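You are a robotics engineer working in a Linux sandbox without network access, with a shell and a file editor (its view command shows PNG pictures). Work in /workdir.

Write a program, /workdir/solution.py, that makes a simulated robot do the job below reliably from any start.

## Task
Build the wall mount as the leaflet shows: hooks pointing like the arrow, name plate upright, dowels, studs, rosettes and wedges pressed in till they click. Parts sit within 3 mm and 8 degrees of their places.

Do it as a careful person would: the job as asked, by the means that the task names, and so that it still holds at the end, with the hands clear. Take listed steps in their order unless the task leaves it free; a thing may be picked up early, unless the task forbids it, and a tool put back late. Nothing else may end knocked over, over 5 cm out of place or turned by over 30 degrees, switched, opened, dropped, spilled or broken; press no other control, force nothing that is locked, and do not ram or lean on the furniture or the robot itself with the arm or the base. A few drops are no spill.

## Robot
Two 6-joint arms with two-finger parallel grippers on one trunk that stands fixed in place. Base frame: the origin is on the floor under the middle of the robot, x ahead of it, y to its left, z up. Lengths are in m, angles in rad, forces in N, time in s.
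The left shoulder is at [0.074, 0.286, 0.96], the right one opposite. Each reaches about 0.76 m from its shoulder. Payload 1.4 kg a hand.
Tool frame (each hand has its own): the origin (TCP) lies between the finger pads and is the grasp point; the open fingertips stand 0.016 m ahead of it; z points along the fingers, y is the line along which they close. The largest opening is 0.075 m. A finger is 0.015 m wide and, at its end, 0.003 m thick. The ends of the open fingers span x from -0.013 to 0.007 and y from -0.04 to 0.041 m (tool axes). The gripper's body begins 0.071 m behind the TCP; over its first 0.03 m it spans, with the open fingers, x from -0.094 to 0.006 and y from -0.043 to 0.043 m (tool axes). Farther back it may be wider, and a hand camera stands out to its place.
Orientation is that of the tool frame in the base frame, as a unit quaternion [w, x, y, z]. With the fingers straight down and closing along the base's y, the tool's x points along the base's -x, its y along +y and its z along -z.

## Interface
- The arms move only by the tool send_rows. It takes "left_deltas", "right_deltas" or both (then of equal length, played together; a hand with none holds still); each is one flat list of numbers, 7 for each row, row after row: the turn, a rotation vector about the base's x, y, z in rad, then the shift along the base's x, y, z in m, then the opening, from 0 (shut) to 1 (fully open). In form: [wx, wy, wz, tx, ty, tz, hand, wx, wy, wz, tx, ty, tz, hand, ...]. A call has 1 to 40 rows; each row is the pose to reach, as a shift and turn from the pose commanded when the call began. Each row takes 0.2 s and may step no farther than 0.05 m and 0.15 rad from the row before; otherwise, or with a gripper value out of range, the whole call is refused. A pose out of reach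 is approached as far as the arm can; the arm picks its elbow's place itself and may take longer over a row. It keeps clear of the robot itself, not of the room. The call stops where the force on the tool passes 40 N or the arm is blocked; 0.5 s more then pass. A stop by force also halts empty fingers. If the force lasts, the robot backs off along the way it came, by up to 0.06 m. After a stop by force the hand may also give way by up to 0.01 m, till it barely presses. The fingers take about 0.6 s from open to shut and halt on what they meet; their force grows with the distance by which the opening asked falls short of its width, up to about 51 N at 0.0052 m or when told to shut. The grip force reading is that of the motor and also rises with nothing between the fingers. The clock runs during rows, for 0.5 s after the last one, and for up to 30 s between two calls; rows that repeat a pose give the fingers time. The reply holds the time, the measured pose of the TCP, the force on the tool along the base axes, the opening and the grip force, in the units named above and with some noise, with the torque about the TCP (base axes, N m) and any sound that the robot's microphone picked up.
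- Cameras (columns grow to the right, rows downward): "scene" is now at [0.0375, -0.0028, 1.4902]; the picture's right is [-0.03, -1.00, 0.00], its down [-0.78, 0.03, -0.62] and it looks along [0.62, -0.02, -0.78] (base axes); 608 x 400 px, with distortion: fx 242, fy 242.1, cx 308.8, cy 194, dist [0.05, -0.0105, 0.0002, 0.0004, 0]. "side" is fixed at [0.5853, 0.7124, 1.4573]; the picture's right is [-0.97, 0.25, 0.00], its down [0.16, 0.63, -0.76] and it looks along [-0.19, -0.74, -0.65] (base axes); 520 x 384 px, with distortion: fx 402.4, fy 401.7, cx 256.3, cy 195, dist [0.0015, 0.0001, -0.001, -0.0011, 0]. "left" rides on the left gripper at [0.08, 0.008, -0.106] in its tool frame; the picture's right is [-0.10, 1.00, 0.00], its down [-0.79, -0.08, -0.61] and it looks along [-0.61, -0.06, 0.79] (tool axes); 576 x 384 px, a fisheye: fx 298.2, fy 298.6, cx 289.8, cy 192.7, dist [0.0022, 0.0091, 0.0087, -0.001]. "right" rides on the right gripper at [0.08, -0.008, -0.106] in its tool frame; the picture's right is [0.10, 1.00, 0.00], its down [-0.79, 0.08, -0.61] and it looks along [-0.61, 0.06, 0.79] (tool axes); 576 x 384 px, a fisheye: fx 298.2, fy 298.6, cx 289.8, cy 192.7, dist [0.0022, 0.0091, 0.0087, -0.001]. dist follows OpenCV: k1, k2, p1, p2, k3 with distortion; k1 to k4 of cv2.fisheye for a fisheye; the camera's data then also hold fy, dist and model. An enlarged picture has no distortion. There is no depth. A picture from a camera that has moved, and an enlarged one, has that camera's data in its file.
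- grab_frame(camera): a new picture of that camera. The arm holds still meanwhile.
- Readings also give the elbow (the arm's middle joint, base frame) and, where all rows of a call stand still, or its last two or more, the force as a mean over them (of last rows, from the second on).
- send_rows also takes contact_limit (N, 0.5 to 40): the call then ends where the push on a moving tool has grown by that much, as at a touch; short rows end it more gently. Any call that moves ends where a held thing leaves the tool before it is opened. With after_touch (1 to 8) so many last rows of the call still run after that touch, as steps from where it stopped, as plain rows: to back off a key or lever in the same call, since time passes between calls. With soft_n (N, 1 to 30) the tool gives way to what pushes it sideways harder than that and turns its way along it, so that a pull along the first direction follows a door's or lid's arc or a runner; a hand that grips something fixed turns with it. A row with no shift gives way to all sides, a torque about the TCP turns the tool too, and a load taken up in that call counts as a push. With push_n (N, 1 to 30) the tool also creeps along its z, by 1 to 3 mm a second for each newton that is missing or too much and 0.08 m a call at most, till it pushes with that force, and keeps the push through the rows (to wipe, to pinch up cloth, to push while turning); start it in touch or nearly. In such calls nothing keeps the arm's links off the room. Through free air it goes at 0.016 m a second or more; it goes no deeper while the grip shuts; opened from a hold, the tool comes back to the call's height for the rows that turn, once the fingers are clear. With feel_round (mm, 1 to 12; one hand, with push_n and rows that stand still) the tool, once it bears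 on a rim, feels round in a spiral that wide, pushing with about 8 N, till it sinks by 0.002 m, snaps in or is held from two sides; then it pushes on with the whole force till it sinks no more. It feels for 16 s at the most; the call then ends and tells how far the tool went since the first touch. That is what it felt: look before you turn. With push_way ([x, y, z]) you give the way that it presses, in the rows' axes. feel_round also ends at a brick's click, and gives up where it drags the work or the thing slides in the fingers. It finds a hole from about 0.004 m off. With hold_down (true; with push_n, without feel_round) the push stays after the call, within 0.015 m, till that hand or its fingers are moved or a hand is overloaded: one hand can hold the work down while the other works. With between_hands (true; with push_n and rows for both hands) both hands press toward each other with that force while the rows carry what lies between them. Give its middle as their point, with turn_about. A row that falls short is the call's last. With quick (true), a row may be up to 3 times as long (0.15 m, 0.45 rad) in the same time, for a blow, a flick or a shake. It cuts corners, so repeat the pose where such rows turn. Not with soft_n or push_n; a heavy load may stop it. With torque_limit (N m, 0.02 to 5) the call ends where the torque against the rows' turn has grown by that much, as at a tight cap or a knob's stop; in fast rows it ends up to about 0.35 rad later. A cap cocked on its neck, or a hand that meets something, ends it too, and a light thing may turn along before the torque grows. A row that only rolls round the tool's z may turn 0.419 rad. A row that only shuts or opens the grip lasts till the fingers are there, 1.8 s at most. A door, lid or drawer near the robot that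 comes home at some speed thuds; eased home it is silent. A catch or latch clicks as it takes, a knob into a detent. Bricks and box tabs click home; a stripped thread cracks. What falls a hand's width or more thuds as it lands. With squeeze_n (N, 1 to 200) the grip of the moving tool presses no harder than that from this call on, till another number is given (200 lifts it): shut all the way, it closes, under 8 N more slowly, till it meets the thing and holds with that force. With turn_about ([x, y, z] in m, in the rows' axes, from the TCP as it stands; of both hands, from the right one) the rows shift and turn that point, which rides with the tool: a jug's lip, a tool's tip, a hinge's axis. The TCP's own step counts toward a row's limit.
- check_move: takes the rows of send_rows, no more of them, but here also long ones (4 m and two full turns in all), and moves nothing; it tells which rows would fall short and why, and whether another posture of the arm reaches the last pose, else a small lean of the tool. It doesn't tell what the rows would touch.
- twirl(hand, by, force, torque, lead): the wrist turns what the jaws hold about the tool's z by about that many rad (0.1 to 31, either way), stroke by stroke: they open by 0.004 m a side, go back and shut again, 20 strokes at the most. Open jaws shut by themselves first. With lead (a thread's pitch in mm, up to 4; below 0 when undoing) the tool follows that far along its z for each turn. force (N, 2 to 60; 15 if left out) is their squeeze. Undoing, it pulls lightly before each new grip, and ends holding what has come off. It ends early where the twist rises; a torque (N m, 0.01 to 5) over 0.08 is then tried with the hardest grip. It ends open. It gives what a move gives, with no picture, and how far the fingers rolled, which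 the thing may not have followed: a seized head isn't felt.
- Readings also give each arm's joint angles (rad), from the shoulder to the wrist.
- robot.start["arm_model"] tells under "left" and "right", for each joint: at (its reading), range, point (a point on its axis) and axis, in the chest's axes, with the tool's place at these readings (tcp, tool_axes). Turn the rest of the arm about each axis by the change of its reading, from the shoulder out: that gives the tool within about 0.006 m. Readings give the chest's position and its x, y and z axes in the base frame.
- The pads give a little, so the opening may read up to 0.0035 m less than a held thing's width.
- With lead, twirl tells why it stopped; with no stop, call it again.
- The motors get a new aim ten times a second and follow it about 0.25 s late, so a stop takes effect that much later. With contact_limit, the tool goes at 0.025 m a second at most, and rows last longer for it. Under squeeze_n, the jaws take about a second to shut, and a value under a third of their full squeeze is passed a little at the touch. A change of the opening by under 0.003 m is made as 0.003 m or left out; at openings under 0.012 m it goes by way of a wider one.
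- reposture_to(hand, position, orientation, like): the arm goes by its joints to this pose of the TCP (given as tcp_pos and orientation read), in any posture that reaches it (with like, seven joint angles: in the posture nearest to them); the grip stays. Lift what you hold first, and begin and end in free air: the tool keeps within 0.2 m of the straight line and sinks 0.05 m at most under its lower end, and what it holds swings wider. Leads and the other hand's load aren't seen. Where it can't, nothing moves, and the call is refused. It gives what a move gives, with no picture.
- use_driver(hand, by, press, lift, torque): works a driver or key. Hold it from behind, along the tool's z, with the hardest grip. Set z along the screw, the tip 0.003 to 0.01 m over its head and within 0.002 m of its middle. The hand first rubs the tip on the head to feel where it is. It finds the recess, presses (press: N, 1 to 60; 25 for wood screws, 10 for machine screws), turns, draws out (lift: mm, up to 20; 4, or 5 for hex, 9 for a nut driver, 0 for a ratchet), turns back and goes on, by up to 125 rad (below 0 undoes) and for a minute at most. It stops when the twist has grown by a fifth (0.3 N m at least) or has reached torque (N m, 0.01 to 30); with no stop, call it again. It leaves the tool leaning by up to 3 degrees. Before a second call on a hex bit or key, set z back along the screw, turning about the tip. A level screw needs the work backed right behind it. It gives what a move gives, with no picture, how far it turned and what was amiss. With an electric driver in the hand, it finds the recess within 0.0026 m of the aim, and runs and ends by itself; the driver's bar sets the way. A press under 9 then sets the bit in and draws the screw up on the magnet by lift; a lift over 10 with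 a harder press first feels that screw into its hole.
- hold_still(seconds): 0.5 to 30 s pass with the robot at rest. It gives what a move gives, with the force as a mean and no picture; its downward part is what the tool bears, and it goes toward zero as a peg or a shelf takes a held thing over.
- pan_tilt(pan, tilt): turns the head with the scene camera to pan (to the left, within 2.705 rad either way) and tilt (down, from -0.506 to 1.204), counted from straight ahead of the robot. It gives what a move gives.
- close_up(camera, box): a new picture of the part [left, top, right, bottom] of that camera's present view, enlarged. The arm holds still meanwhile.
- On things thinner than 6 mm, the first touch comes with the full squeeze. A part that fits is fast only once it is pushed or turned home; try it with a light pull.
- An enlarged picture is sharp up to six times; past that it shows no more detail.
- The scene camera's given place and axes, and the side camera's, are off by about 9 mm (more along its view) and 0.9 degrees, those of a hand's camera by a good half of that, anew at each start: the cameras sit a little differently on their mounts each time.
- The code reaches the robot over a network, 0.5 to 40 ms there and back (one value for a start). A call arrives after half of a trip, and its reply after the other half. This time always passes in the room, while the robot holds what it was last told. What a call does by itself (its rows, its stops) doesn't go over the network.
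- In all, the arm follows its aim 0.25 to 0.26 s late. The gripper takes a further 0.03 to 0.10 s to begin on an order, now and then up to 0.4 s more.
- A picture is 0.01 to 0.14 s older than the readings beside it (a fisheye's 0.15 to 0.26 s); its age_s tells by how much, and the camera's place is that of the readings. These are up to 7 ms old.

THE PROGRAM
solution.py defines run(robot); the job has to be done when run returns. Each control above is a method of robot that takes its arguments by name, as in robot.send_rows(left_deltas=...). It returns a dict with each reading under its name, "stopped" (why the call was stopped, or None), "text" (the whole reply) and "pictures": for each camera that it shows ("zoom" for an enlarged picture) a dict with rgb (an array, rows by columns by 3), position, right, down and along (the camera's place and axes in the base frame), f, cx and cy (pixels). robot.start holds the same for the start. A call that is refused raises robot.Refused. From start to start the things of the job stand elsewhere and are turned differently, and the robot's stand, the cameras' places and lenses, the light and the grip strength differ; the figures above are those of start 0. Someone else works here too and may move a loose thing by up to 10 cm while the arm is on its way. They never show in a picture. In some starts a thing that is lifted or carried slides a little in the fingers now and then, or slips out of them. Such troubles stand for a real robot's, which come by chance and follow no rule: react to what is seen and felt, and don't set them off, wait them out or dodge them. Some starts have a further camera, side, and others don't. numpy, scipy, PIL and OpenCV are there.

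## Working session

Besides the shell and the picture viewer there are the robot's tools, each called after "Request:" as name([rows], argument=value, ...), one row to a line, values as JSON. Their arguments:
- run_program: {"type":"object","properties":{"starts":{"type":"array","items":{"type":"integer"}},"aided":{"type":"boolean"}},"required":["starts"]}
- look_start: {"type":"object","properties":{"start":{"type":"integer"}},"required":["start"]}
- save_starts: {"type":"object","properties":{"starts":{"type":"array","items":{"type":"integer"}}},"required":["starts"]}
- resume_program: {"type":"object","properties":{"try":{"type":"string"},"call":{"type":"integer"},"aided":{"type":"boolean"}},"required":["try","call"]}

Start 0 reads:
clock: 0.0
left_tcp_pos: [0.2695, 0.0481, 0.9715]
left_orientation: [0.002, 0.002, 1.0, 0.0]
left_wrist_force: [0.4, 0.7, 0.1]
left_ft_torque: [0.0, 0.01, 0.01]
left_finger_gap: 0.0751
left_grip_force: 0.0
left_joint angles: [0.784, 0.326, 0.0, 1.477, 1.335, 1.573, 0.78]
left_elbow: [0.1338, 0.2257, 1.21]
right_tcp_pos: [0.2363, -0.4896, 1.0072]
right_orientation: [0.0, 0.001, 1.0, -0.006]
right_wrist_force: [-0.7, -0.2, 0.6]
right_ft_torque: [-0.02, 0.0, 0.04]
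right_finger_gap: 0.0751
right_grip_force: 0.1
right_joint angles: [-0.705, 0.066, 0.0, 1.648, 1.419, 1.58, -0.703]
right_elbow: [0.0891, -0.3239, 1.223]
chest position: [-0.0001, -0.0001, 0.9602]
chest axes: [[1.0, -0.0002, 0.0], [0.0002, 1.0, 0.0], [0.0, 0.0, 1.0]]
head pan, tilt: [-0.033, 0.899]
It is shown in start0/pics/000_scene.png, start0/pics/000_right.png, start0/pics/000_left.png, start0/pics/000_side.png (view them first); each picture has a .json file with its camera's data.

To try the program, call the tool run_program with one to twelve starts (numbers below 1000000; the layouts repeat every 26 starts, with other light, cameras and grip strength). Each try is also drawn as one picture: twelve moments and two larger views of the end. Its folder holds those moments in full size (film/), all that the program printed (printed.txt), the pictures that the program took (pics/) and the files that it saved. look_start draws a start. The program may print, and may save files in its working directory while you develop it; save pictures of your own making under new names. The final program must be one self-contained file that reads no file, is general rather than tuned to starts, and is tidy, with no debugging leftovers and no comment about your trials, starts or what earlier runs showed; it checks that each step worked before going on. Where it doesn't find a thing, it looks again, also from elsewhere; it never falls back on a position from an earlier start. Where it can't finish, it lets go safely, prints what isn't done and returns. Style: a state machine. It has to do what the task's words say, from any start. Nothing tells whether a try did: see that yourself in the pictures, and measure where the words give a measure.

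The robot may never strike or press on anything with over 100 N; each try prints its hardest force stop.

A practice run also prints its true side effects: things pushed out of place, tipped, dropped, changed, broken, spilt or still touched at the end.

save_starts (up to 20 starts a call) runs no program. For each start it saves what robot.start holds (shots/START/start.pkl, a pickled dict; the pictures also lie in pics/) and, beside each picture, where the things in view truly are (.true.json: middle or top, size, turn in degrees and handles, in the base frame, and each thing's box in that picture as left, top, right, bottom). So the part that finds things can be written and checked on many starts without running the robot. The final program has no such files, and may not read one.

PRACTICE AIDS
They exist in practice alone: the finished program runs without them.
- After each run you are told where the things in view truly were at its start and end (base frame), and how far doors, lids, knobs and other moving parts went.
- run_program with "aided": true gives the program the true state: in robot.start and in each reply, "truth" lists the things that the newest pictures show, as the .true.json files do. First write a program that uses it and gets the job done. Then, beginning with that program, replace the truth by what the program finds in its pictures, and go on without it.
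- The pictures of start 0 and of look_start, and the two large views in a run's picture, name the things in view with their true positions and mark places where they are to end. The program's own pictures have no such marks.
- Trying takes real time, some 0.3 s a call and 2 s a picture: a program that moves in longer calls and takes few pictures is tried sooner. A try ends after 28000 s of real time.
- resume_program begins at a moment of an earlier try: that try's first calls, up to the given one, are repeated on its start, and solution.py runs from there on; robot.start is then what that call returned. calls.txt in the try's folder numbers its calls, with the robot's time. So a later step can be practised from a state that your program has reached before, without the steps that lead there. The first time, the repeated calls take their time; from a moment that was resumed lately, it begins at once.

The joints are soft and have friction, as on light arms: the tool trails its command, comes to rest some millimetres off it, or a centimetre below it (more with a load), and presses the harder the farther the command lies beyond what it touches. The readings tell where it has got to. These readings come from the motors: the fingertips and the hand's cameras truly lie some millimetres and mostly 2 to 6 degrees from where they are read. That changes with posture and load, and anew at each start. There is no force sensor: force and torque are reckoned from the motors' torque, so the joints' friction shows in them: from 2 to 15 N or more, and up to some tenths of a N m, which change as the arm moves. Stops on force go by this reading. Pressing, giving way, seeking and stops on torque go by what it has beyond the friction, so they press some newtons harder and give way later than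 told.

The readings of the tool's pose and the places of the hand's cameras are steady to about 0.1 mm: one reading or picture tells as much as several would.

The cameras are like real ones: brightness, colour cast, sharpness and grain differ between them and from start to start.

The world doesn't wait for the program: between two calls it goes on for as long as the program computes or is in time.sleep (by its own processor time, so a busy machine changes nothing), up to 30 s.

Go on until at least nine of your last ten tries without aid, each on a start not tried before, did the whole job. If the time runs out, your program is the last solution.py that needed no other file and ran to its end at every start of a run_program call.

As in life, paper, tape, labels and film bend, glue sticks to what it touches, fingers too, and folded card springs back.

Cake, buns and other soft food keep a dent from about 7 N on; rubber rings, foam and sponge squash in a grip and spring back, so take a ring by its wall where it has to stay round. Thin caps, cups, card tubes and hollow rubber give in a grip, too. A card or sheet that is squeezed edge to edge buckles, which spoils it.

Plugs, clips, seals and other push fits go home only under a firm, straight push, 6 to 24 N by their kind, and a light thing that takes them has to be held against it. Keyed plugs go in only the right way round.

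```bash
cd /workdir; ls -laR . | head -60; nproc; free -g; python3 -V; python3 -c "import cv2, numpy, scipy; print(cv2.__version__, numpy.__version__, scipy.__version__)"; pip list 2>/dev/null
```

```text
.:
total 16
drwxr-xr-x  4 agent agent 4096 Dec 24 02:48 .
drwxr-xr-x 22 root  root  4096 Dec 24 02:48 ..
drwxr-xr-x  2 agent agent 4096 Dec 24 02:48 pics
drwxr-xr-x  3 agent agent 4096 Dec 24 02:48 start0

./pics:
total 8
drwxr-xr-x 2 agent agent 4096 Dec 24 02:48 .
drwxr-xr-x 4 agent agent 4096 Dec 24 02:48 ..

./start0:
total 12
drwxr-xr-x 3 agent agent 4096 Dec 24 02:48 .
drwxr-xr-x 4 agent agent 4096 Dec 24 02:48 ..
drwxr-xr-x 2 agent agent 4096 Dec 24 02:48 pics

./start0/pics:
total 1316
drwxr-xr-x 2 agent agent   4096 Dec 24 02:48 .
drwxr-xr-x 3 agent agent   4096 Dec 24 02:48 ..
-rw-r--r-- 1 agent agent    274 Jan  1  1970 000_left.json
-rw-r--r-- 1 agent agent 339627 Jan  1  1970 000_left.png
-rw-r--r-- 1 agent agent    273 Jan  1  1970 000_right.json
-rw-r--r-- 1 agent agent 336910 Jan  1  1970 000_right.png
-rw-r--r-- 1 agent agent    275 Jan  1  1970 000_scene.json
-rw-r--r-- 1 agent agent 300569 Jan  1  1970 000_scene.png
-rw-r--r-- 1 agent agent    275 Jan  1  1970 000_side.json
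-rw-r--r-- 1 agent agent 337283 Jan  1  1970 000_side.png
2
               total        used        free      shared  buff/cache   available
Mem:               3           0           3           0           0           3
Swap:              0           0           0
Python 3.13.15
4.12.0 2.3.5 1.16.1
```

View /workdir/start0/pics/000_scene.png

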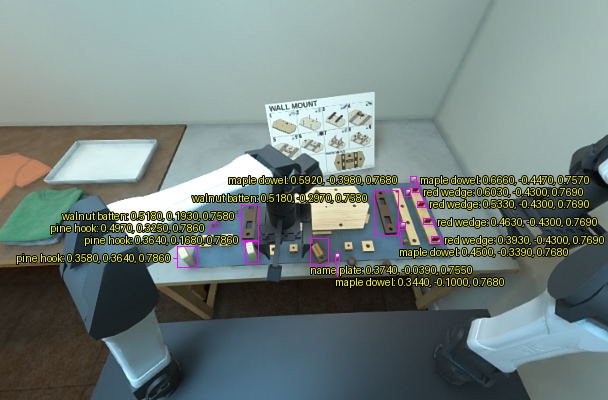

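View /workdir/start0/pics/000_side.png

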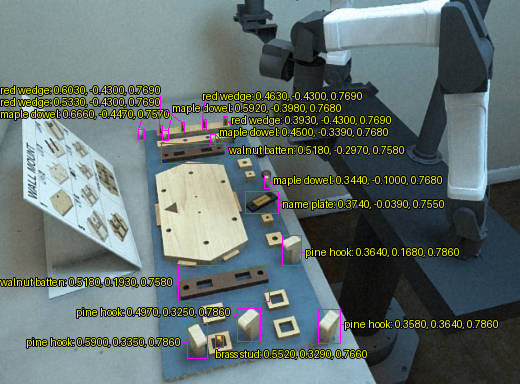

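View /workdir/start0/pics/000_left.png

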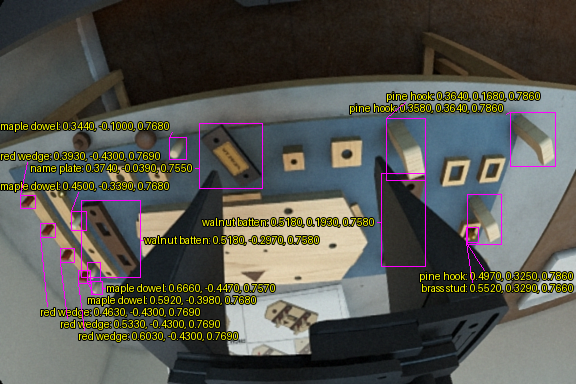

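View /workdir/start0/pics/000_right.png

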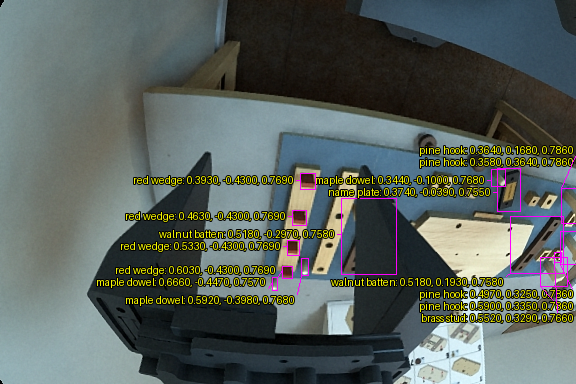

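Request:
save_starts(starts=[0,1,2,3,4,5,6,7,8,9,10,11,12,13,14,15,16,17,18,19])

```text
shots/0: start.pkl, pics/000_scene.true.json, pics/000_right.true.json, pics/000_left.true.json, pics/000_side.true.json
shots/1: start.pkl, pics/000_scene.true.json, pics/000_right.true.json, pics/000_left.true.json, pics/000_side.true.json
shots/2: start.pkl, pics/000_scene.true.json, pics/000_right.true.json, pics/000_left.true.json, pics/000_side.true.json
shots/3: start.pkl, pics/000_scene.true.json, pics/000_right.true.json, pics/000_left.true.json, pics/000_side.true.json
shots/4: start.pkl, pics/000_scene.true.json, pics/000_right.true.json, pics/000_left.true.json, pics/000_side.true.json
shots/5: start.pkl, pics/000_scene.true.json, pics/000_right.true.json, pics/000_left.true.json, pics/000_side.true.json
shots/6: start.pkl, pics/000_scene.true.json, pics/000_right.true.json, pics/000_left.true.json, pics/000_side.true.json
shots/7: start.pkl, pics/000_scene.true.json, pics/000_right.true.json, pics/000_left.true.json, pics/000_side.true.json
shots/8: start.pkl, pics/000_scene.true.json, pics/000_right.true.json, pics/000_left.true.json, pics/000_side.true.json
shots/9: start.pkl, pics/000_scene.true.json, pics/000_right.true.json, pics/000_left.true.json, pics/000_side.true.json
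shots/10: start.pkl, pics/000_scene.true.json, pics/000_right.true.json, pics/000_left.true.json, pics/000_side.true.json
shots/11: start.pkl, pics/000_scene.true.json, pics/000_right.true.json, pics/000_left.true.json, pics/000_side.true.json
shots/12: start.pkl, pics/000_scene.true.json, pics/000_right.true.json, pics/000_left.true.json, pics/000_side.true.json
shots/13: start.pkl, pics/000_scene.true.json, pics/000_right.true.json, pics/000_left.true.json, pics/000_side.true.json
shots/14: start.pkl, pics/000_scene.true.json, pics/000_right.true.json, pics/000_left.true.json, pics/000_side.true.json
shots/15: start.pkl, pics/000_scene.true.json, pics/000_right.true.json, pics/000_left.true.json, pics/000_side.true.json
shots/16: start.pkl, pics/000_scene.true.json, pics/000_right.true.json, pics/000_left.true.json, pics/000_side.true.json
shots/17: start.pkl, pics/000_scene.true.json, pics/000_right.true.json, pics/000_left.true.json, pics/000_side.true.json
shots/18: start.pkl, pics/000_scene.true.json, pics/000_right.true.json, pics/000_left.true.json, pics/000_side.true.json
shots/19: start.pkl, pics/000_scene.true.json, pics/000_right.true.json, pics/000_left.true.json, pics/000_side.true.json
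```

```bash
cd /workdir; cat start0/pics/*.json; ls -R shots | head -40
```

```text
{"position": [0.1897, 0.0559, 1.078], "right": [0.1015, 0.9949, -0.0024], "down": [0.7837, -0.0784, 0.6162], "along": [0.6128, -0.0645, -0.7876], "f": 298.2, "cx": 289.8, "cy": 192.7, "fy": 298.6, "dist": [0.0022, 0.0091, 0.0087, -0.001], "model": "fisheye", "age_s": 0.212}{"position": [0.1567, -0.496, 1.1129], "right": [-0.0936, 0.9955, -0.014], "down": [0.7866, 0.0826, 0.6119], "along": [0.6102, 0.0462, -0.7909], "f": 298.2, "cx": 289.8, "cy": 192.7, "fy": 298.6, "dist": [0.0022, 0.0091, 0.0087, -0.001], "model": "fisheye", "age_s": 0.229}{"position": [0.0375, -0.0028, 1.4902], "right": [-0.034, -0.9994, 0.0], "down": [-0.7822, 0.0266, -0.6225], "along": [0.6221, -0.0212, -0.7826], "f": 242.0, "cx": 308.8, "cy": 194.0, "fy": 242.1, "dist": [0.05, -0.0105, 0.0002, 0.0004, 0], "model": "radial", "age_s": 0.044}{"position": [0.5853, 0.7124, 1.4573], "right": [-0.9688, 0.2477, 0.0], "down": [0.1607, 0.6286, -0.761], "along": [-0.1885, -0.7372, -0.6488], "f": 402.4, "cx": 256.3, "cy": 195.0, "fy": 401.7, "dist": [0.0015, 0.0001, -0.001, -0.0011, 0], "model": "radial", "age_s": 0.032}shots:
0
1
10
11
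12
13
14
15
16
17
18
19
2
3
4
5
6
7
8
9

shots/0:
pics
start.pkl

shots/0/pics:
000_left.json
000_left.png
000_left.true.json
000_right.json
000_right.png
000_right.true.json
000_scene.json
000_scene.png
000_scene.true.json
000_side.json
000_side.png
000_side.true.json
```

```bash
cd /workdir; cat shots/0/pics/000_scene.true.json; echo; cat shots/0/pics/000_side.true.json; echo; python3 -c "
import pickle,pprint
d=pickle.load(open('shots/0/start.pkl','rb'))
for k,v in d.items():
    if k=='pictures':
        for c,p in v.items(): print(c,{a:(b.shape if hasattr(b,'shape') else b) for a,b in p.items()})
    else: print(k); pprint.pprint(v)
"
```

```text
{"time_s": 0.0, "things": [{"name": "walnut batten", "centre": [0.518, 0.193, 0.758], "size": [0.04, 0.186, 0.014], "yaw": -90.0, "tilt": 0, "foot_top_z": [0.751, 0.765], "box": [241, 205, 258, 240]}, {"name": "pine hook", "centre": [0.358, 0.364, 0.786], "size": [0.019, 0.04, 0.07], "yaw": -55.0, "tilt": 0, "foot_top_z": [0.751, 0.821], "box": [177, 246, 197, 267]}, {"name": "pine hook", "centre": [0.497, 0.325, 0.786], "size": [0.019, 0.04, 0.07], "yaw": -58.0, "tilt": 0, "foot_top_z": [0.751, 0.821], "box": [211, 223, 218, 228]}, {"name": "walnut batten", "centre": [0.518, -0.297, 0.758], "size": [0.04, 0.186, 0.014], "yaw": -90.0, "tilt": 0, "foot_top_z": [0.751, 0.765], "box": [374, 190, 398, 235]}, {"name": "pine hook", "centre": [0.364, 0.168, 0.786], "size": [0.019, 0.04, 0.07], "yaw": -72.0, "tilt": 0, "foot_top_z": [0.751, 0.821], "box": [245, 241, 258, 263]}, {"name": "pine hook", "centre": [0.59, 0.335, 0.786], "size": [0.019, 0.04, 0.07], "yaw": 18.0, "tilt": 0, "foot_top_z": [0.751, 0.821]}, {"name": "name plate", "centre": [0.374, -0.039, 0.755], "size": [0.086, 0.032, 0.009], "yaw": 25.0, "tilt": 0, "foot_top_z":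 [0.751, 0.76], "box": [310, 238, 328, 264]}, {"name": "maple dowel", "centre": [0.45, -0.339, 0.768], "size": [0.012, 0.012, 0.034], "yaw": -96.0, "tilt": 0, "foot_top_z": [0.751, 0.785], "box": [399, 222, 405, 229]}, {"name": "maple dowel", "centre": [0.344, -0.1, 0.768], "size": [0.012, 0.012, 0.034], "yaw": -69.0, "tilt": 0, "foot_top_z": [0.751, 0.785], "box": [335, 253, 339, 261]}, {"name": "maple dowel", "centre": [0.666, -0.447, 0.757], "size": [0.012, 0.012, 0.034], "yaw": -142.0, "tilt": 0, "foot_top_z": [0.74, 0.774], "box": [410, 176, 416, 183]}, {"name": "maple dowel", "centre": [0.592, -0.398, 0.768], "size": [0.012, 0.012, 0.034], "yaw": -117.0, "tilt": 0, "foot_top_z": [0.751, 0.785], "box": [404, 189, 410, 196]}, {"name": "red wedge", "centre": [0.393, -0.43, 0.769], "size": [0.018, 0.007, 0.036], "yaw": -90.0, "tilt": 0, "foot_top_z": [0.751, 0.787], "box": [431, 236, 440, 242]}, {"name": "red wedge", "centre": [0.463, -0.43, 0.769], "size": [0.018, 0.007, 0.036], "yaw": -90.0, "tilt": 0, "foot_top_z": [0.751, 0.787], "box": [423, 218, 433, 224]}, {"name": "red wedge", "centre": [0.533, -0.43, 0.769], "size": [0.018, 0.007, 0.036], "yaw": -90.0, "tilt": 0, "foot_top_z": [0.751, 0.787], "box": [417, 201, 425, 207]}, {"name": "red wedge", "centre": [0.603, -0.43, 0.769], "size": [0.018, 0.007, 0.036], "yaw": -90.0, "tilt": 0, "foot_top_z": [0.751, 0.787], "box": [412, 187, 419, 192]}, {"name": "brass stud", "centre": [0.552, 0.329, 0.766], "size": [0.014, 0.014, 0.03], "yaw": -36.0, "tilt": 0, "foot_top_z": [0.751, 0.781]}]}
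{"time_s": 0.0, "things": [{"name": "walnut batten", "centre": [0.518, 0.193, 0.758], "size": [0.04, 0.186, 0.014], "yaw": -90.0, "tilt": 0, "foot_top_z": [0.751, 0.765], "box": [178, 265, 269, 301]}, {"name": "pine hook", "centre": [0.358, 0.364, 0.786], "size": [0.019, 0.04, 0.07], "yaw": -55.0, "tilt": 0, "foot_top_z": [0.751, 0.821], "box": [318, 309, 340, 343]}, {"name": "pine hook", "centre": [0.497, 0.325, 0.786], "size": [0.019, 0.04, 0.07], "yaw": -58.0, "tilt": 0, "foot_top_z": [0.751, 0.821], "box": [237, 308, 260, 341]}, {"name": "walnut batten", "centre": [0.518, -0.297, 0.758], "size": [0.04, 0.186, 0.014], "yaw": -90.0, "tilt": 0, "foot_top_z": [0.751, 0.765], "box": [161, 143, 225, 163]}, {"name": "pine hook", "centre": [0.364, 0.168, 0.786], "size": [0.019, 0.04, 0.07], "yaw": -72.0, "tilt": 0, "foot_top_z": [0.751, 0.821], "box": [282, 235, 301, 265]}, {"name": "pine hook", "centre": [0.59, 0.335, 0.786], "size": [0.019, 0.04, 0.07], "yaw": 18.0, "tilt": 0, "foot_top_z": [0.751, 0.821], "box": [187, 323, 207, 358]}, {"name": "name plate", "centre": [0.374, -0.039, 0.755], "size": [0.086, 0.032, 0.009], "yaw": 25.0, "tilt": 0, "foot_top_z": [0.751, 0.76], "box": [245, 191, 278, 213]}, {"name": "maple dowel", "centre": [0.45, -0.339, 0.768], "size": [0.012, 0.012, 0.034], "yaw": -96.0, "tilt": 0, "foot_top_z": [0.751, 0.785], "box": [210, 134, 215, 145]}, {"name": "maple dowel", "centre": [0.344, -0.1, 0.768], "size": [0.012, 0.012, 0.034], "yaw": -69.0, "tilt": 0, "foot_top_z": [0.751, 0.785], "box": [264, 175, 269, 188]}, {"name": "maple dowel", "centre": [0.666, -0.447, 0.757], "size": [0.012, 0.012, 0.034], "yaw": -142.0, "tilt": 0, "foot_top_z": [0.74, 0.774], "box": [138, 129, 144, 139]}, {"name": "maple dowel", "centre": [0.592, -0.398, 0.768], "size":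 [0.012, 0.012, 0.034], "yaw": -117.0, "tilt": 0, "foot_top_z": [0.751, 0.785], "box": [162, 130, 168, 140]}, {"name": "red wedge", "centre": [0.393, -0.43, 0.769], "size": [0.018, 0.007, 0.036], "yaw": -90.0, "tilt": 0, "foot_top_z": [0.751, 0.787], "box": [223, 116, 227, 125]}, {"name": "red wedge", "centre": [0.463, -0.43, 0.769], "size": [0.018, 0.007, 0.036], "yaw": -90.0, "tilt": 0, "foot_top_z": [0.751, 0.787], "box": [202, 119, 206, 129]}, {"name": "red wedge", "centre": [0.533, -0.43, 0.769], "size": [0.018, 0.007, 0.036], "yaw": -90.0, "tilt": 0, "foot_top_z": [0.751, 0.787], "box": [181, 122, 184, 131]}, {"name": "red wedge", "centre": [0.603, -0.43, 0.769], "size": [0.018, 0.007, 0.036], "yaw": -90.0, "tilt": 0, "foot_top_z": [0.751, 0.787], "box": [159, 125, 162, 134]}, {"name": "brass stud", "centre": [0.552, 0.329, 0.766], "size": [0.014, 0.014, 0.03], "yaw": -36.0, "tilt": 0, "foot_top_z": [0.751, 0.781], "box": [215, 335, 223, 347]}]}
stopped
None
text
('clock: 0.0\n'
 'left_tcp_pos: [0.2695, 0.0481, 0.9715]\n'
 'left_orientation: [0.002, 0.002, 1.0, 0.0]\n'
 'left_wrist_force: [0.4, 0.7, 0.1]\n'
 'left_ft_torque: [0.0, 0.01, 0.01]\n'
 'left_finger_gap: 0.0751\n'
 'left_grip_force: 0.0\n'
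 'left_joint angles: [0.784, 0.326, 0.0, 1.477, 1.335, 1.573, 0.78]\n'
 'left_elbow: [0.1338, 0.2257, 1.21]\n'
 'right_tcp_pos: [0.2363, -0.4896, 1.0072]\n'
 'right_orientation: [0.0, 0.001, 1.0, -0.006]\n'
 'right_wrist_force: [-0.7, -0.2, 0.6]\n'
 'right_ft_torque: [-0.02, 0.0, 0.04]\n'
 'right_finger_gap: 0.0751\n'
 'right_grip_force: 0.1\n'
 'right_joint angles: [-0.705, 0.066, 0.0, 1.648, 1.419, 1.58, -0.703]\n'
 'right_elbow: [0.0891, -0.3239, 1.223]\n'
 'chest position: [-0.0001, -0.0001, 0.9602]\n'
 'chest axes: [[1.0, -0.0002, 0.0], [0.0002, 1.0, 0.0], [0.0, 0.0, 1.0]]\n'
 'head pan, tilt: [-0.033, 0.899]')
clock
0.0
left_tcp_pos
[0.2695, 0.0481, 0.9715]
left_orientation
[0.002, 0.002, 1.0, 0.0]
left_wrist_force
[0.4, 0.7, 0.1]
left_ft_torque
[0.0, 0.01, 0.01]
left_finger_gap
0.0751
left_grip_force
0.0
left_joint angles
[0.784, 0.326, 0.0, 1.477, 1.335, 1.573, 0.78]
left_elbow
[0.1338, 0.2257, 1.21]
right_tcp_pos
[0.2363, -0.4896, 1.0072]
right_orientation
[0.0, 0.001, 1.0, -0.006]
right_wrist_force
[-0.7, -0.2, 0.6]
right_ft_torque
[-0.02, 0.0, 0.04]
right_finger_gap
0.0751
right_grip_force
0.1
right_joint angles
[-0.705, 0.066, 0.0, 1.648, 1.419, 1.58, -0.703]
right_elbow
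[0.0891, -0.3239, 1.223]
chest position
[-0.0001, -0.0001, 0.9602]
chest axes
[[1.0, -0.0002, 0.0], [0.0002, 1.0, 0.0], [0.0, 0.0, 1.0]]
head pan, tilt
[-0.033, 0.899]
scene {'position': (3,), 'right': (3,), 'down': (3,), 'along': (3,), 'f': 242.0, 'cx': 308.8, 'cy': 194.0, 'fy': 242.1, 'dist': (5,), 'model': 'radial', 'age_s': 0.044, 'rgb': (400, 608, 3)}
right {'position': (3,), 'right': (3,), 'down': (3,), 'along': (3,), 'f': 298.2, 'cx': 289.8, 'cy': 192.7, 'fy': 298.6, 'dist': (4,), 'model': 'fisheye', 'age_s': 0.229, 'rgb': (384, 576, 3)}
left {'position': (3,), 'right': (3,), 'down': (3,), 'along': (3,), 'f': 298.2, 'cx': 289.8, 'cy': 192.7, 'fy': 298.6, 'dist': (4,), 'model': 'fisheye', 'age_s': 0.212, 'rgb': (384, 576, 3)}
side {'position': (3,), 'right': (3,), 'down': (3,), 'along': (3,), 'f': 402.4, 'cx': 256.3, 'cy': 195.0, 'fy': 401.7, 'dist': (5,), 'model': 'radial', 'age_s': 0.032, 'rgb': (384, 520, 3)}
arm_model
{'left': {'at': [0.78348, 0.32585, 0.0, 1.47742, 1.335, 1.57324, 0.78069],
          'axis': [[0.0, 0.0, -1.0],
                   [0.7057, 0.7085, 0.0],
                   [0.0, 0.0, 0.0],
                   [0.7057, 0.7085, 0.0],
                   [0.7057, 0.7085, 0.0],
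                   [0.7085, -0.7057, 0.0033],
                   [-0.004, 0.0006, 1.0]],
          'point': [[0.06, 0.3, -0.0409],
                    [0.0742, 0.2859, 0.0],
                    [0.0742, 0.2859, 0.0],
                    [0.134, 0.2262, 0.2501],
                    [0.3128, 0.0482, 0.252],
                    [0.3409, 0.0202, 0.1782],
                    [0.3131, 0.048, 0.1427]],
          'range': [[-2.58309, 3.01942],
                    [-1.53589, 2.05949],
                    [0.0, 0.0],
                    [0.03491, 3.05433],
                    [-1.53589, 1.53589],
                    [0.03491, 3.10669],
                    [-2.05949, 2.05949]],
          'slides': [False, False, False, False, False, False, False],
          'tcp': [0.2696, 0.0481, 0.0116],
          'tool_axes': [[-1.0, 0.0027, -0.004],
                        [0.0027, 1.0, -0.0006],
                        [0.004, -0.0006, -1.0]]},
 'right': {'at': [-0.70581, 0.06702, 0.0, 1.64742, 1.4193, 1.57917, -0.70354],
           'axis': [[0.0, 0.0, 1.0],
                    [0.6487, 0.7611, 0.0],
                    [0.0, 0.0, 0.0],
                    [0.6487, 0.7611, 0.0],
                    [0.6487, 0.7611, 0.0],
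                    [-0.761, 0.6487, -0.0078],
                    [0.0005, -0.0115, -0.9999]],
           'point': [[0.06, -0.3, -0.0409],
                     [0.0752, -0.313, 0.0],
                     [0.0752, -0.313, 0.0],
                     [0.0887, -0.3244, 0.2634],
                     [0.2798, -0.4873, 0.2877],
                     [0.3103, -0.5133, 0.214],
                     [0.2802, -0.4881, 0.1784]],
           'range': [[-2.58309, 3.01942],
                     [-1.53589, 2.05949],
                     [0.0, 0.0],
                     [0.03491, 3.05433],
                     [-1.53589, 1.53589],
                     [0.03491, 3.10669],
                     [-2.05949, 2.05949]],
           'slides': [False, False, False, False, False, False, False],
           'tcp': [0.2363, -0.4895, 0.0474],
           'tool_axes': [[-1.0, 0.0024, -0.0005],
                         [0.0024, 0.9999, -0.0115],
                         [0.0005, -0.0115, -0.9999]]}}
```

View /workdir/shots/0/pics/000_side.png

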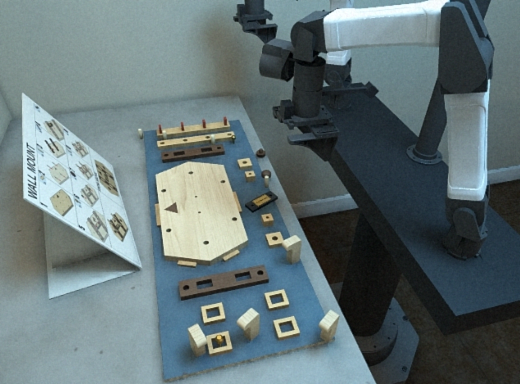

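```bash
cd /workdir; mkdir -p v; cat > mont.py <<'E'
import sys
from PIL import Image, ImageDraw
def mont(files,out,cols=2,scale=1.0,crop=None,labels=True):
    ims=[Image.open(f).convert('RGB') for f in files]
    if crop: ims=[i.crop(crop) for i in ims]
    ims=[i.resize((int(i.width*scale),int(i.height*scale)),Image.LANCZOS) for i in ims]
    w=max(i.width for i in ims);h=max(i.height for i in ims)
    rows=(len(ims)+cols-1)//cols
    M=Image.new('RGB',(w*cols,h*rows))
    for k,i in enumerate(ims):
        if labels: ImageDraw.Draw(i).text((3,3),files[k][-40:],fill=(255,255,0))
        M.paste(i,((k%cols)*w,(k//cols)*h))
    M.save(out)
if __name__=='__main__':
    mont(sys.argv[4:],sys.argv[1],int(sys.argv[2]),float(sys.argv[3]))
E
python3 mont.py v/a.png 3 1.0 shots/{1,2,3,4,5,6,7,8,9}/pics/000_side.png
cat > solution.py <<'E'
import numpy as np
def run(robot):
    s=robot.start
    r=robot.send_rows(left_deltas=sum([[0,0,0,-0.004*k,0.04*k,0.003*k,1] for k in range(1,12)],[]))
    print(r['text'])
    print(r.keys(), r['pictures'].keys())
    r=robot.grab_frame(camera='scene')
    for box in ([255,85,385,180],[262,100,325,140],[315,95,380,135],[262,125,325,165],[315,120,380,175],[170,175,320,275],[300,170,450,270],[280,180,380,246]):
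        r=robot.close_up(camera='scene',box=box)
        print(r['text'],{k:(v.shape if hasattr(v,'shape') and v.ndim>1 else v) for k,v in r['pictures']['zoom'].items()})
    for box in ([170,280,350,384],[130,110,290,210],[140,150,310,280]):
        r=robot.close_up(camera='side',box=box)
E
```

```text
(no output)
```

View /workdir/v/a.png

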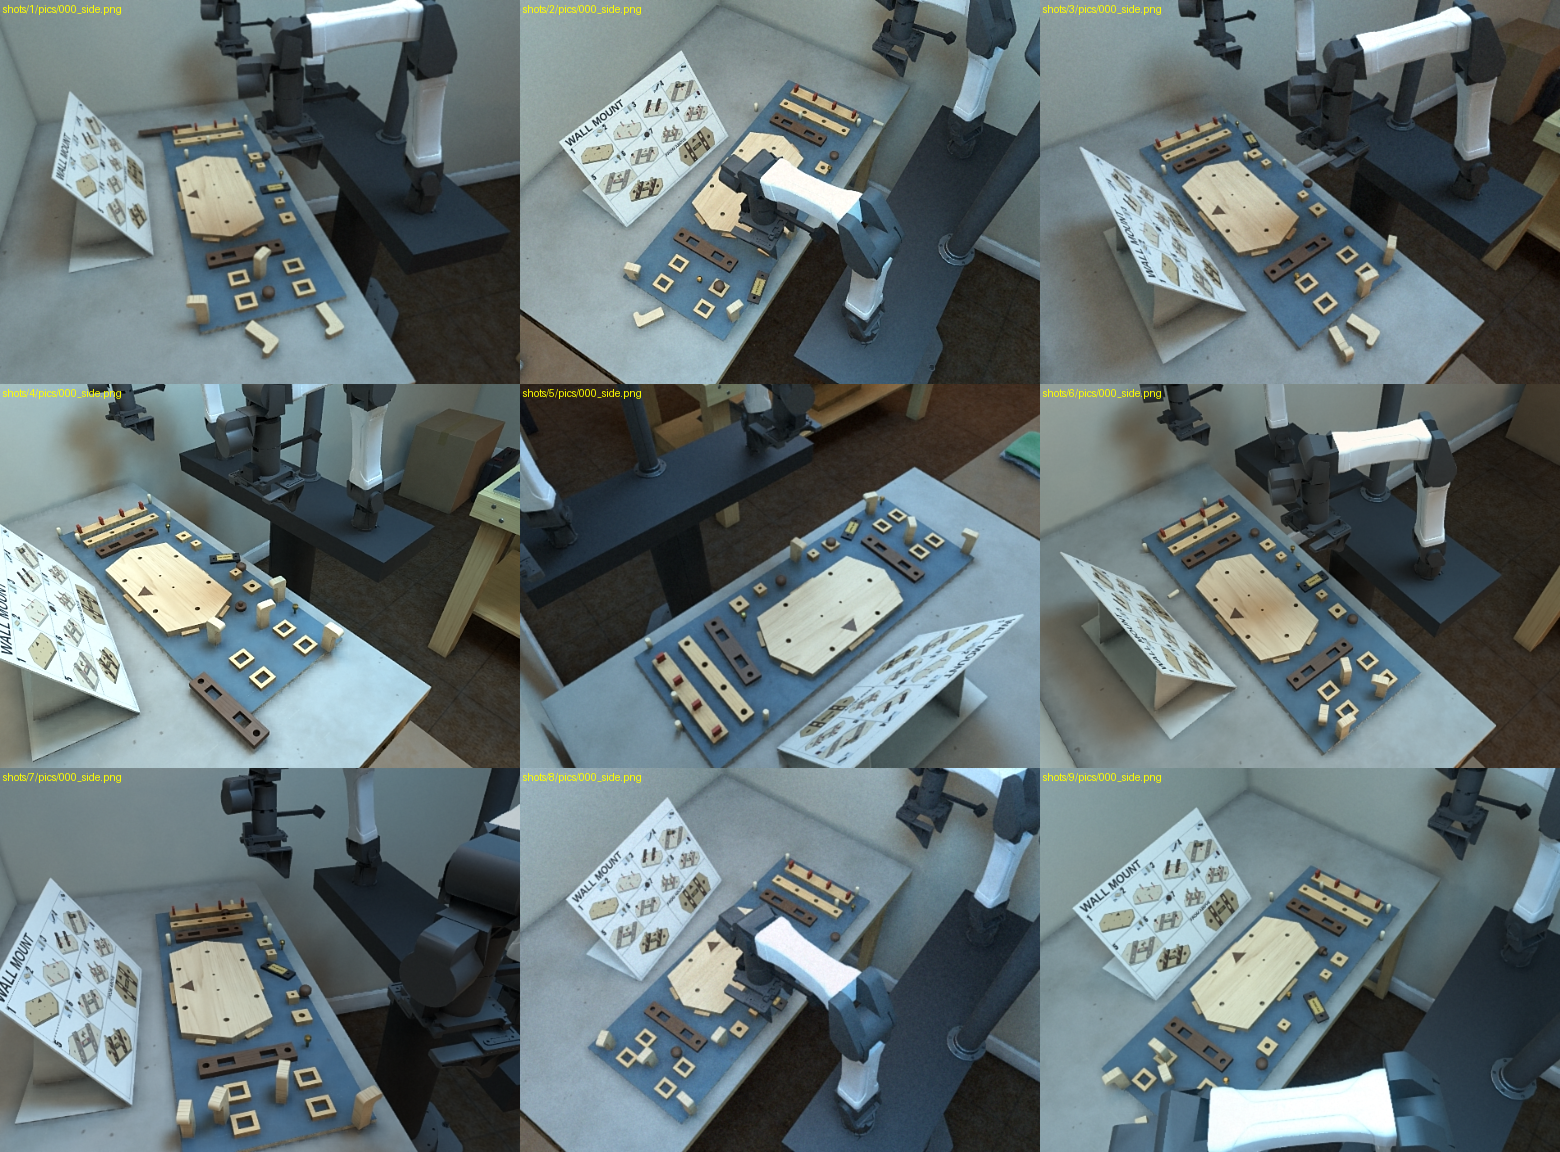

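Request:
run_program(starts=[0], aided=true)

```text
start 0: the program ran to its end; ended at 3 s after 13 calls; force stops 0; side effects: none; picture: runs/002_start0/film.png
truly, at the start (base frame, m): walnut batten middle [0.518, 0.193, 0.758], turned -90.0 degrees; pine hook middle [0.358, 0.364, 0.786], turned -55.0 degrees; pine hook middle [0.497, 0.325, 0.786], turned -58.0 degrees; walnut batten middle [0.518, -0.297, 0.758], turned -90.0 degrees; pine hook middle [0.364, 0.168, 0.786], turned -72.0 degrees; pine hook middle [0.59, 0.335, 0.786], turned 18.0 degrees; name plate middle [0.374, -0.039, 0.755], turned 25.0 degrees; maple dowel middle [0.45, -0.339, 0.768], turned -96.0 degrees; maple dowel middle [0.344, -0.1, 0.768], turned -69.0 degrees; maple dowel middle [0.666, -0.447, 0.757], turned -142.0 degrees; maple dowel middle [0.592, -0.398, 0.768], turned -117.0 degrees; red wedge middle [0.393, -0.43, 0.769], turned -90.0 degrees; red wedge middle [0.463, -0.43, 0.769], turned -90.0 degrees; red wedge middle [0.533, -0.43, 0.769], turned -90.0 degrees; red wedge middle [0.603, -0.43, 0.769], turned -90.0 degrees; brass stud middle [0.552, 0.329, 0.766], turned -36.0 degrees
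truly, at the end (base frame, m): walnut batten middle [0.518, 0.193, 0.758], turned -90.0 degrees; pine hook middle [0.358, 0.364, 0.786], turned -55.0 degrees; pine hook middle [0.497, 0.325, 0.786], turned -58.0 degrees; walnut batten middle [0.518, -0.297, 0.758], turned -90.0 degrees; pine hook middle [0.364, 0.168, 0.786], turned -72.0 degrees; pine hook middle [0.59, 0.335, 0.786], turned 18.0 degrees; name plate middle [0.374, -0.039, 0.755], turned 25.0 degrees; maple dowel middle [0.45, -0.339, 0.768], turned -96.0 degrees; maple dowel middle [0.344, -0.1, 0.768], turned -69.0 degrees; maple dowel middle [0.666, -0.447, 0.757], turned -142.0 degrees; maple dowel middle [0.592, -0.398, 0.768], turned -117.0 degrees; red wedge middle [0.393, -0.43, 0.769], turned -90.0 degrees; red wedge middle [0.463, -0.43, 0.769], turned -90.0 degrees; red wedge middle [0.533, -0.43, 0.769], turned -90.0 degrees; red wedge middle [0.603, -0.43, 0.769], turned -90.0 degrees; brass stud middle [0.552, 0.329, 0.766], turned -36.0 degrees
es', 'head pan, tilt', 'truth', 'pictures']) dict_keys([])
4.22 times; it has an f, cx and cy of its own {'position': array([ 0.0375, -0.0027,  1.4902]), 'right': array([-0.0337, -0.9994,  0.    ]), 'down': array([-0.7822,  0.0264, -0.6225]), 'along': array([ 0.6221, -0.021 , -0.7826]), 'f': 1021.4, 'cx': 257.1, 'cy': 455.4, 'age_s': 0.024, 'rgb': (397, 608, 3)}
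9.68 times; it has an f, cx and cy of its own {'position': array([ 0.0375, -0.0028,  1.4902]), 'right': array([-0.0337, -0.9994,  0.    ]), 'down': array([-0.7822,  0.0264, -0.6225]), 'along': array([ 0.6221, -0.021 , -0.7826]), 'f': 2343.5, 'cx': 451.2, 'cy': 910.5, 'age_s': 0.044, 'rgb': (397, 608, 3)}
9.42 times; it has an f, cx and cy of its own {'position': array([ 0.0375, -0.0028,  1.4902]), 'right': array([-0.0337, -0.9994,  0.    ]), 'down': array([-0.7822,  0.0264, -0.6225]), 'along': array([ 0.6221, -0.021 , -0.7826]), 'f': 2278.9, 'cx': -58.0, 'cy': 936.6, 'age_s': 0.021, 'rgb': (397, 608, 3)}
9.67 times; it has an f, cx and cy of its own {'position': array([ 0.0375, -0.0028,  1.4902]), 'right': array([-0.0337, -0.9994,  0.    ]), 'down': array([-0.7822,  0.0264, -0.6225]), 'along': array([ 0.6221, -0.021 , -0.7826]), 'f': 2340.5, 'cx': 451.4, 'cy': 670.1, 'age_s': 0.041, 'rgb': (397, 608, 3)}
7.25 times; it has an f, cx and cy of its own {'position': array([ 0.0375, -0.0028,  1.4902]), 'right': array([-0.0337, -0.9994,  0.    ]), 'down': array([-0.7822,  0.0264, -0.6225]), 'along': array([ 0.6221, -0.021 , -0.7826]), 'f': 1755.7, 'cx': 24.5, 'cy': 534.1, 'age_s': 0.027, 'rgb': (397, 608, 3)}
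3.99 times; it has an f, cx and cy of its own {'position': array([ 0.0375, -0.0028,  1.4902]), 'right': array([-0.0337, -0.9994,  0.    ]), 'down': array([-0.7822,  0.0264, -0.6225]), 'along': array([ 0.6221, -0.021 , -0.7826]), 'f': 964.9, 'cx': 554.4, 'cy': 75.7, 'age_s': 0.037, 'rgb': (397, 608, 3)}
3.99 times; it has an f, cx and cy of its own {'position': array([ 0.0375, -0.0028,  1.4902]), 'right': array([-0.0338, -0.9994,  0.    ]), 'down': array([-0.7822,  0.0264, -0.6225]), 'along': array([ 0.6221, -0.021 , -0.7826]), 'f': 964.9, 'cx': 44.5, 'cy': 95.4, 'age_s': 0.024, 'rgb': (397, 608, 3)}
6.02 times; it has an f, cx and cy of its own {'position': array([ 0.0375, -0.0028,  1.4902]), 'right': array([-0.0338, -0.9994,  0.    ]), 'down': array([-0.7822,  0.0264, -0.6225]), 'along': array([ 0.6221, -0.021 , -0.7826]), 'f': 1458.0, 'cx': 177.2, 'cy': 84.2, 'age_s': 0.034, 'rgb': (397, 608, 3)}
```

```bash
cd /workdir; ls -R runs | head -60; cat runs/002_start0/printed.txt | head -40; cat runs/002_start0/calls.txt
```

```text
runs:
002_start0

runs/002_start0:
calls.txt
film
film.png
pics
printed.txt
solution.py

runs/002_start0/film:
00_0s.png
01_0s.png
02_0s.png
03_3s.png
04_3s.png
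05_3s.png
06_3s.png
07_3s.png
08_3s.png
09_3s.png
10_3s.png
11_3s.png

runs/002_start0/pics:
000_left.json
000_left.png
000_right.json
000_right.png
000_scene.json
000_scene.png
000_side.json
000_side.png
002_scene.json
002_scene.png
003_zoom.json
003_zoom.png
004_zoom.json
004_zoom.png
005_zoom.json
005_zoom.png
006_zoom.json
006_zoom.png
007_zoom.json
007_zoom.png
008_zoom.json
008_zoom.png
009_zoom.json
009_zoom.png
010_zoom.json
010_zoom.png
011_zoom.json
011_zoom.png
012_zoom.json
012_zoom.png
013_zoom.json
013_zoom.png
clock: 2.8
left_tcp_pos: [0.2253, 0.4889, 1.004]
left_orientation: [0.002, 0.001, 1.0, 0.003]
left_wrist_force: [-1.3, -0.6, -1.3]
left_ft_torque: [-0.01, 0.04, 0.02]
left_finger_gap: 0.0751
left_grip_force: 0.1
left_joint angles: [-0.731, 0.033, 0.0, 1.696, 1.405, 1.574, -0.733]
left_elbow: [0.081, 0.3189, 1.2241]
right_tcp_pos: [0.2363, -0.4898, 1.0072]
right_orientation: [0.0, 0.002, 1.0, -0.006]
right_wrist_force: [0.7, -0.4, 0.2]
right_ft_torque: [0.02, -0.04, 0.02]
right_finger_gap: 0.0751
right_grip_force: 0.0
right_joint angles: [-0.707, 0.066, 0.0, 1.648, 1.419, 1.58, -0.703]
right_elbow: [0.0891, -0.3239, 1.223]
left joints allow a turn about the tool's z of: [1.222, -2.967]
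chest position: [-0.0001, -0.0001, 0.9602]
chest axes: [[1.0, 0.0, 0.0], [0.0, 1.0, 0.0], [0.0, 0.0, 1.0]]
head pan, tilt: [-0.033, 0.899]
dict_keys(['stopped', 'text', 'clock', 'left_tcp_pos', 'left_orientation', 'left_wrist_force', 'left_ft_torque', 'left_finger_gap', 'left_grip_force', 'left_joint angles', 'left_elbow', 'right_tcp_pos', 'right_orientation', 'right_wrist_force', 'right_ft_torque', 'right_finger_gap', 'right_grip_force', 'right_joint angles', 'right_elbow', "left joints allow a turn about the tool's z of", 'chest position', 'chest axes', 'head pan, tilt', 'truth', 'pictures']) dict_keys([])
4.22 times; it has an f, cx and cy of its own {'position': array([ 0.0375, -0.0027,  1.4902]), 'right': array([-0.0337, -0.9994,  0.    ]), 'down': array([-0.7822,  0.0264, -0.6225]), 'along': array([ 0.6221, -0.021 , -0.7826]), 'f': 1021.4, 'cx': 257.1, 'cy': 455.4, 'age_s': 0.024, 'rgb': (397, 608, 3)}
9.68 times; it has an f, cx and cy of its own {'position': array([ 0.0375, -0.0028,  1.4902]), 'right': array([-0.0337, -0.9994,  0.    ]), 'down': array([-0.7822,  0.0264, -0.6225]), 'along': array([ 0.6221, -0.021 , -0.7826]), 'f': 2343.5, 'cx': 451.2, 'cy': 910.5, 'age_s': 0.044, 'rgb': (397, 608, 3)}
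9.42 times; it has an f, cx and cy of its own {'position': array([ 0.0375, -0.0028,  1.4902]), 'right': array([-0.0337, -0.9994,  0.    ]), 'down': array([-0.7822,  0.0264, -0.6225]), 'along': array([ 0.6221, -0.021 , -0.7826]), 'f': 2278.9, 'cx': -58.0, 'cy': 936.6, 'age_s': 0.021, 'rgb': (397, 608, 3)}
9.67 times; it has an f, cx and cy of its own {'position': array([ 0.0375, -0.0028,  1.4902]), 'right': array([-0.0337, -0.9994,  0.    ]), 'down': array([-0.7822,  0.0264, -0.6225]), 'along': array([ 0.6221, -0.021 , -0.7826]), 'f': 2340.5, 'cx': 451.4, 'cy': 670.1, 'age_s': 0.041, 'rgb': (397, 608, 3)}
7.25 times; it has an f, cx and cy of its own {'position': array([ 0.0375, -0.0028,  1.4902]), 'right': array([-0.0337, -0.9994,  0.    ]), 'down': array([-0.7822,  0.0264, -0.6225]), 'along': array([ 0.6221, -0.021 , -0.7826]), 'f': 1755.7, 'cx': 24.5, 'cy': 534.1, 'age_s': 0.027, 'rgb': (397, 608, 3)}
3.99 times; it has an f, cx and cy of its own {'position': array([ 0.0375, -0.0028,  1.4902]), 'right': array([-0.0337, -0.9994,  0.    ]), 'down': array([-0.7822,  0.0264, -0.6225]), 'along': array([ 0.6221, -0.021 , -0.7826]), 'f': 964.9, 'cx': 554.4, 'cy': 75.7, 'age_s': 0.037, 'rgb': (397, 608, 3)}
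3.99 times; it has an f, cx and cy of its own {'position': array([ 0.0375, -0.0028,  1.4902]), 'right': array([-0.0338, -0.9994,  0.    ]), 'down': array([-0.7822,  0.0264, -0.6225]), 'along': array([ 0.6221, -0.021 , -0.7826]), 'f': 964.9, 'cx': 44.5, 'cy': 95.4, 'age_s': 0.024, 'rgb': (397, 608, 3)}
6.02 times; it has an f, cx and cy of its own {'position': array([ 0.0375, -0.0028,  1.4902]), 'right': array([-0.0338, -0.9994,  0.    ]), 'down': array([-0.7822,  0.0264, -0.6225]), 'along': array([ 0.6221, -0.021 , -0.7826]), 'f': 1458.0, 'cx': 177.2, 'cy': 84.2, 'age_s': 0.034, 'rgb': (397, 608, 3)}
1 2.8 s send_rows
2 2.8 s grab_frame
3 2.8 s close_up
4 2.8 s close_up
5 2.8 s close_up
6 2.8 s close_up
7 2.8 s close_up
8 2.9 s close_up
9 2.9 s close_up
10 2.9 s close_up
11 2.9 s close_up
12 2.9 s close_up
13 2.9 s close_up
```

View /workdir/runs/002_start0/film.png

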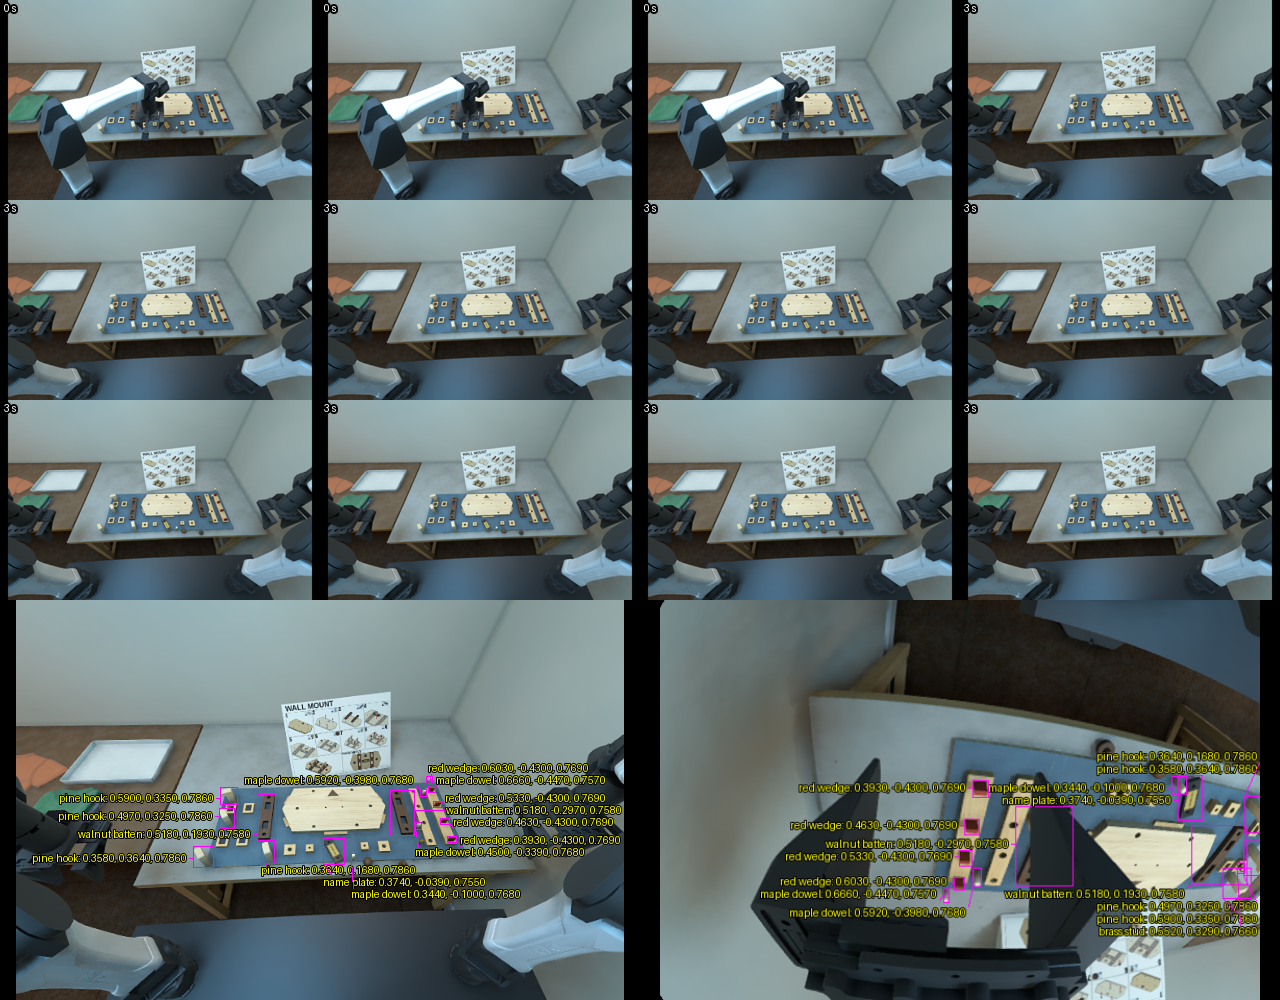

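```bash
cd /workdir; p=runs/002_start0/pics; python3 mont.py v/a.png 2 1.3 $p/00{3,4,5,6,7}_zoom.png $p/010_zoom.png;  python3 mont.py v/b.png 2 1.3 $p/00{8,9}_zoom.png $p/01{1,2,3}_zoom.png
```

```text
(no output)
```

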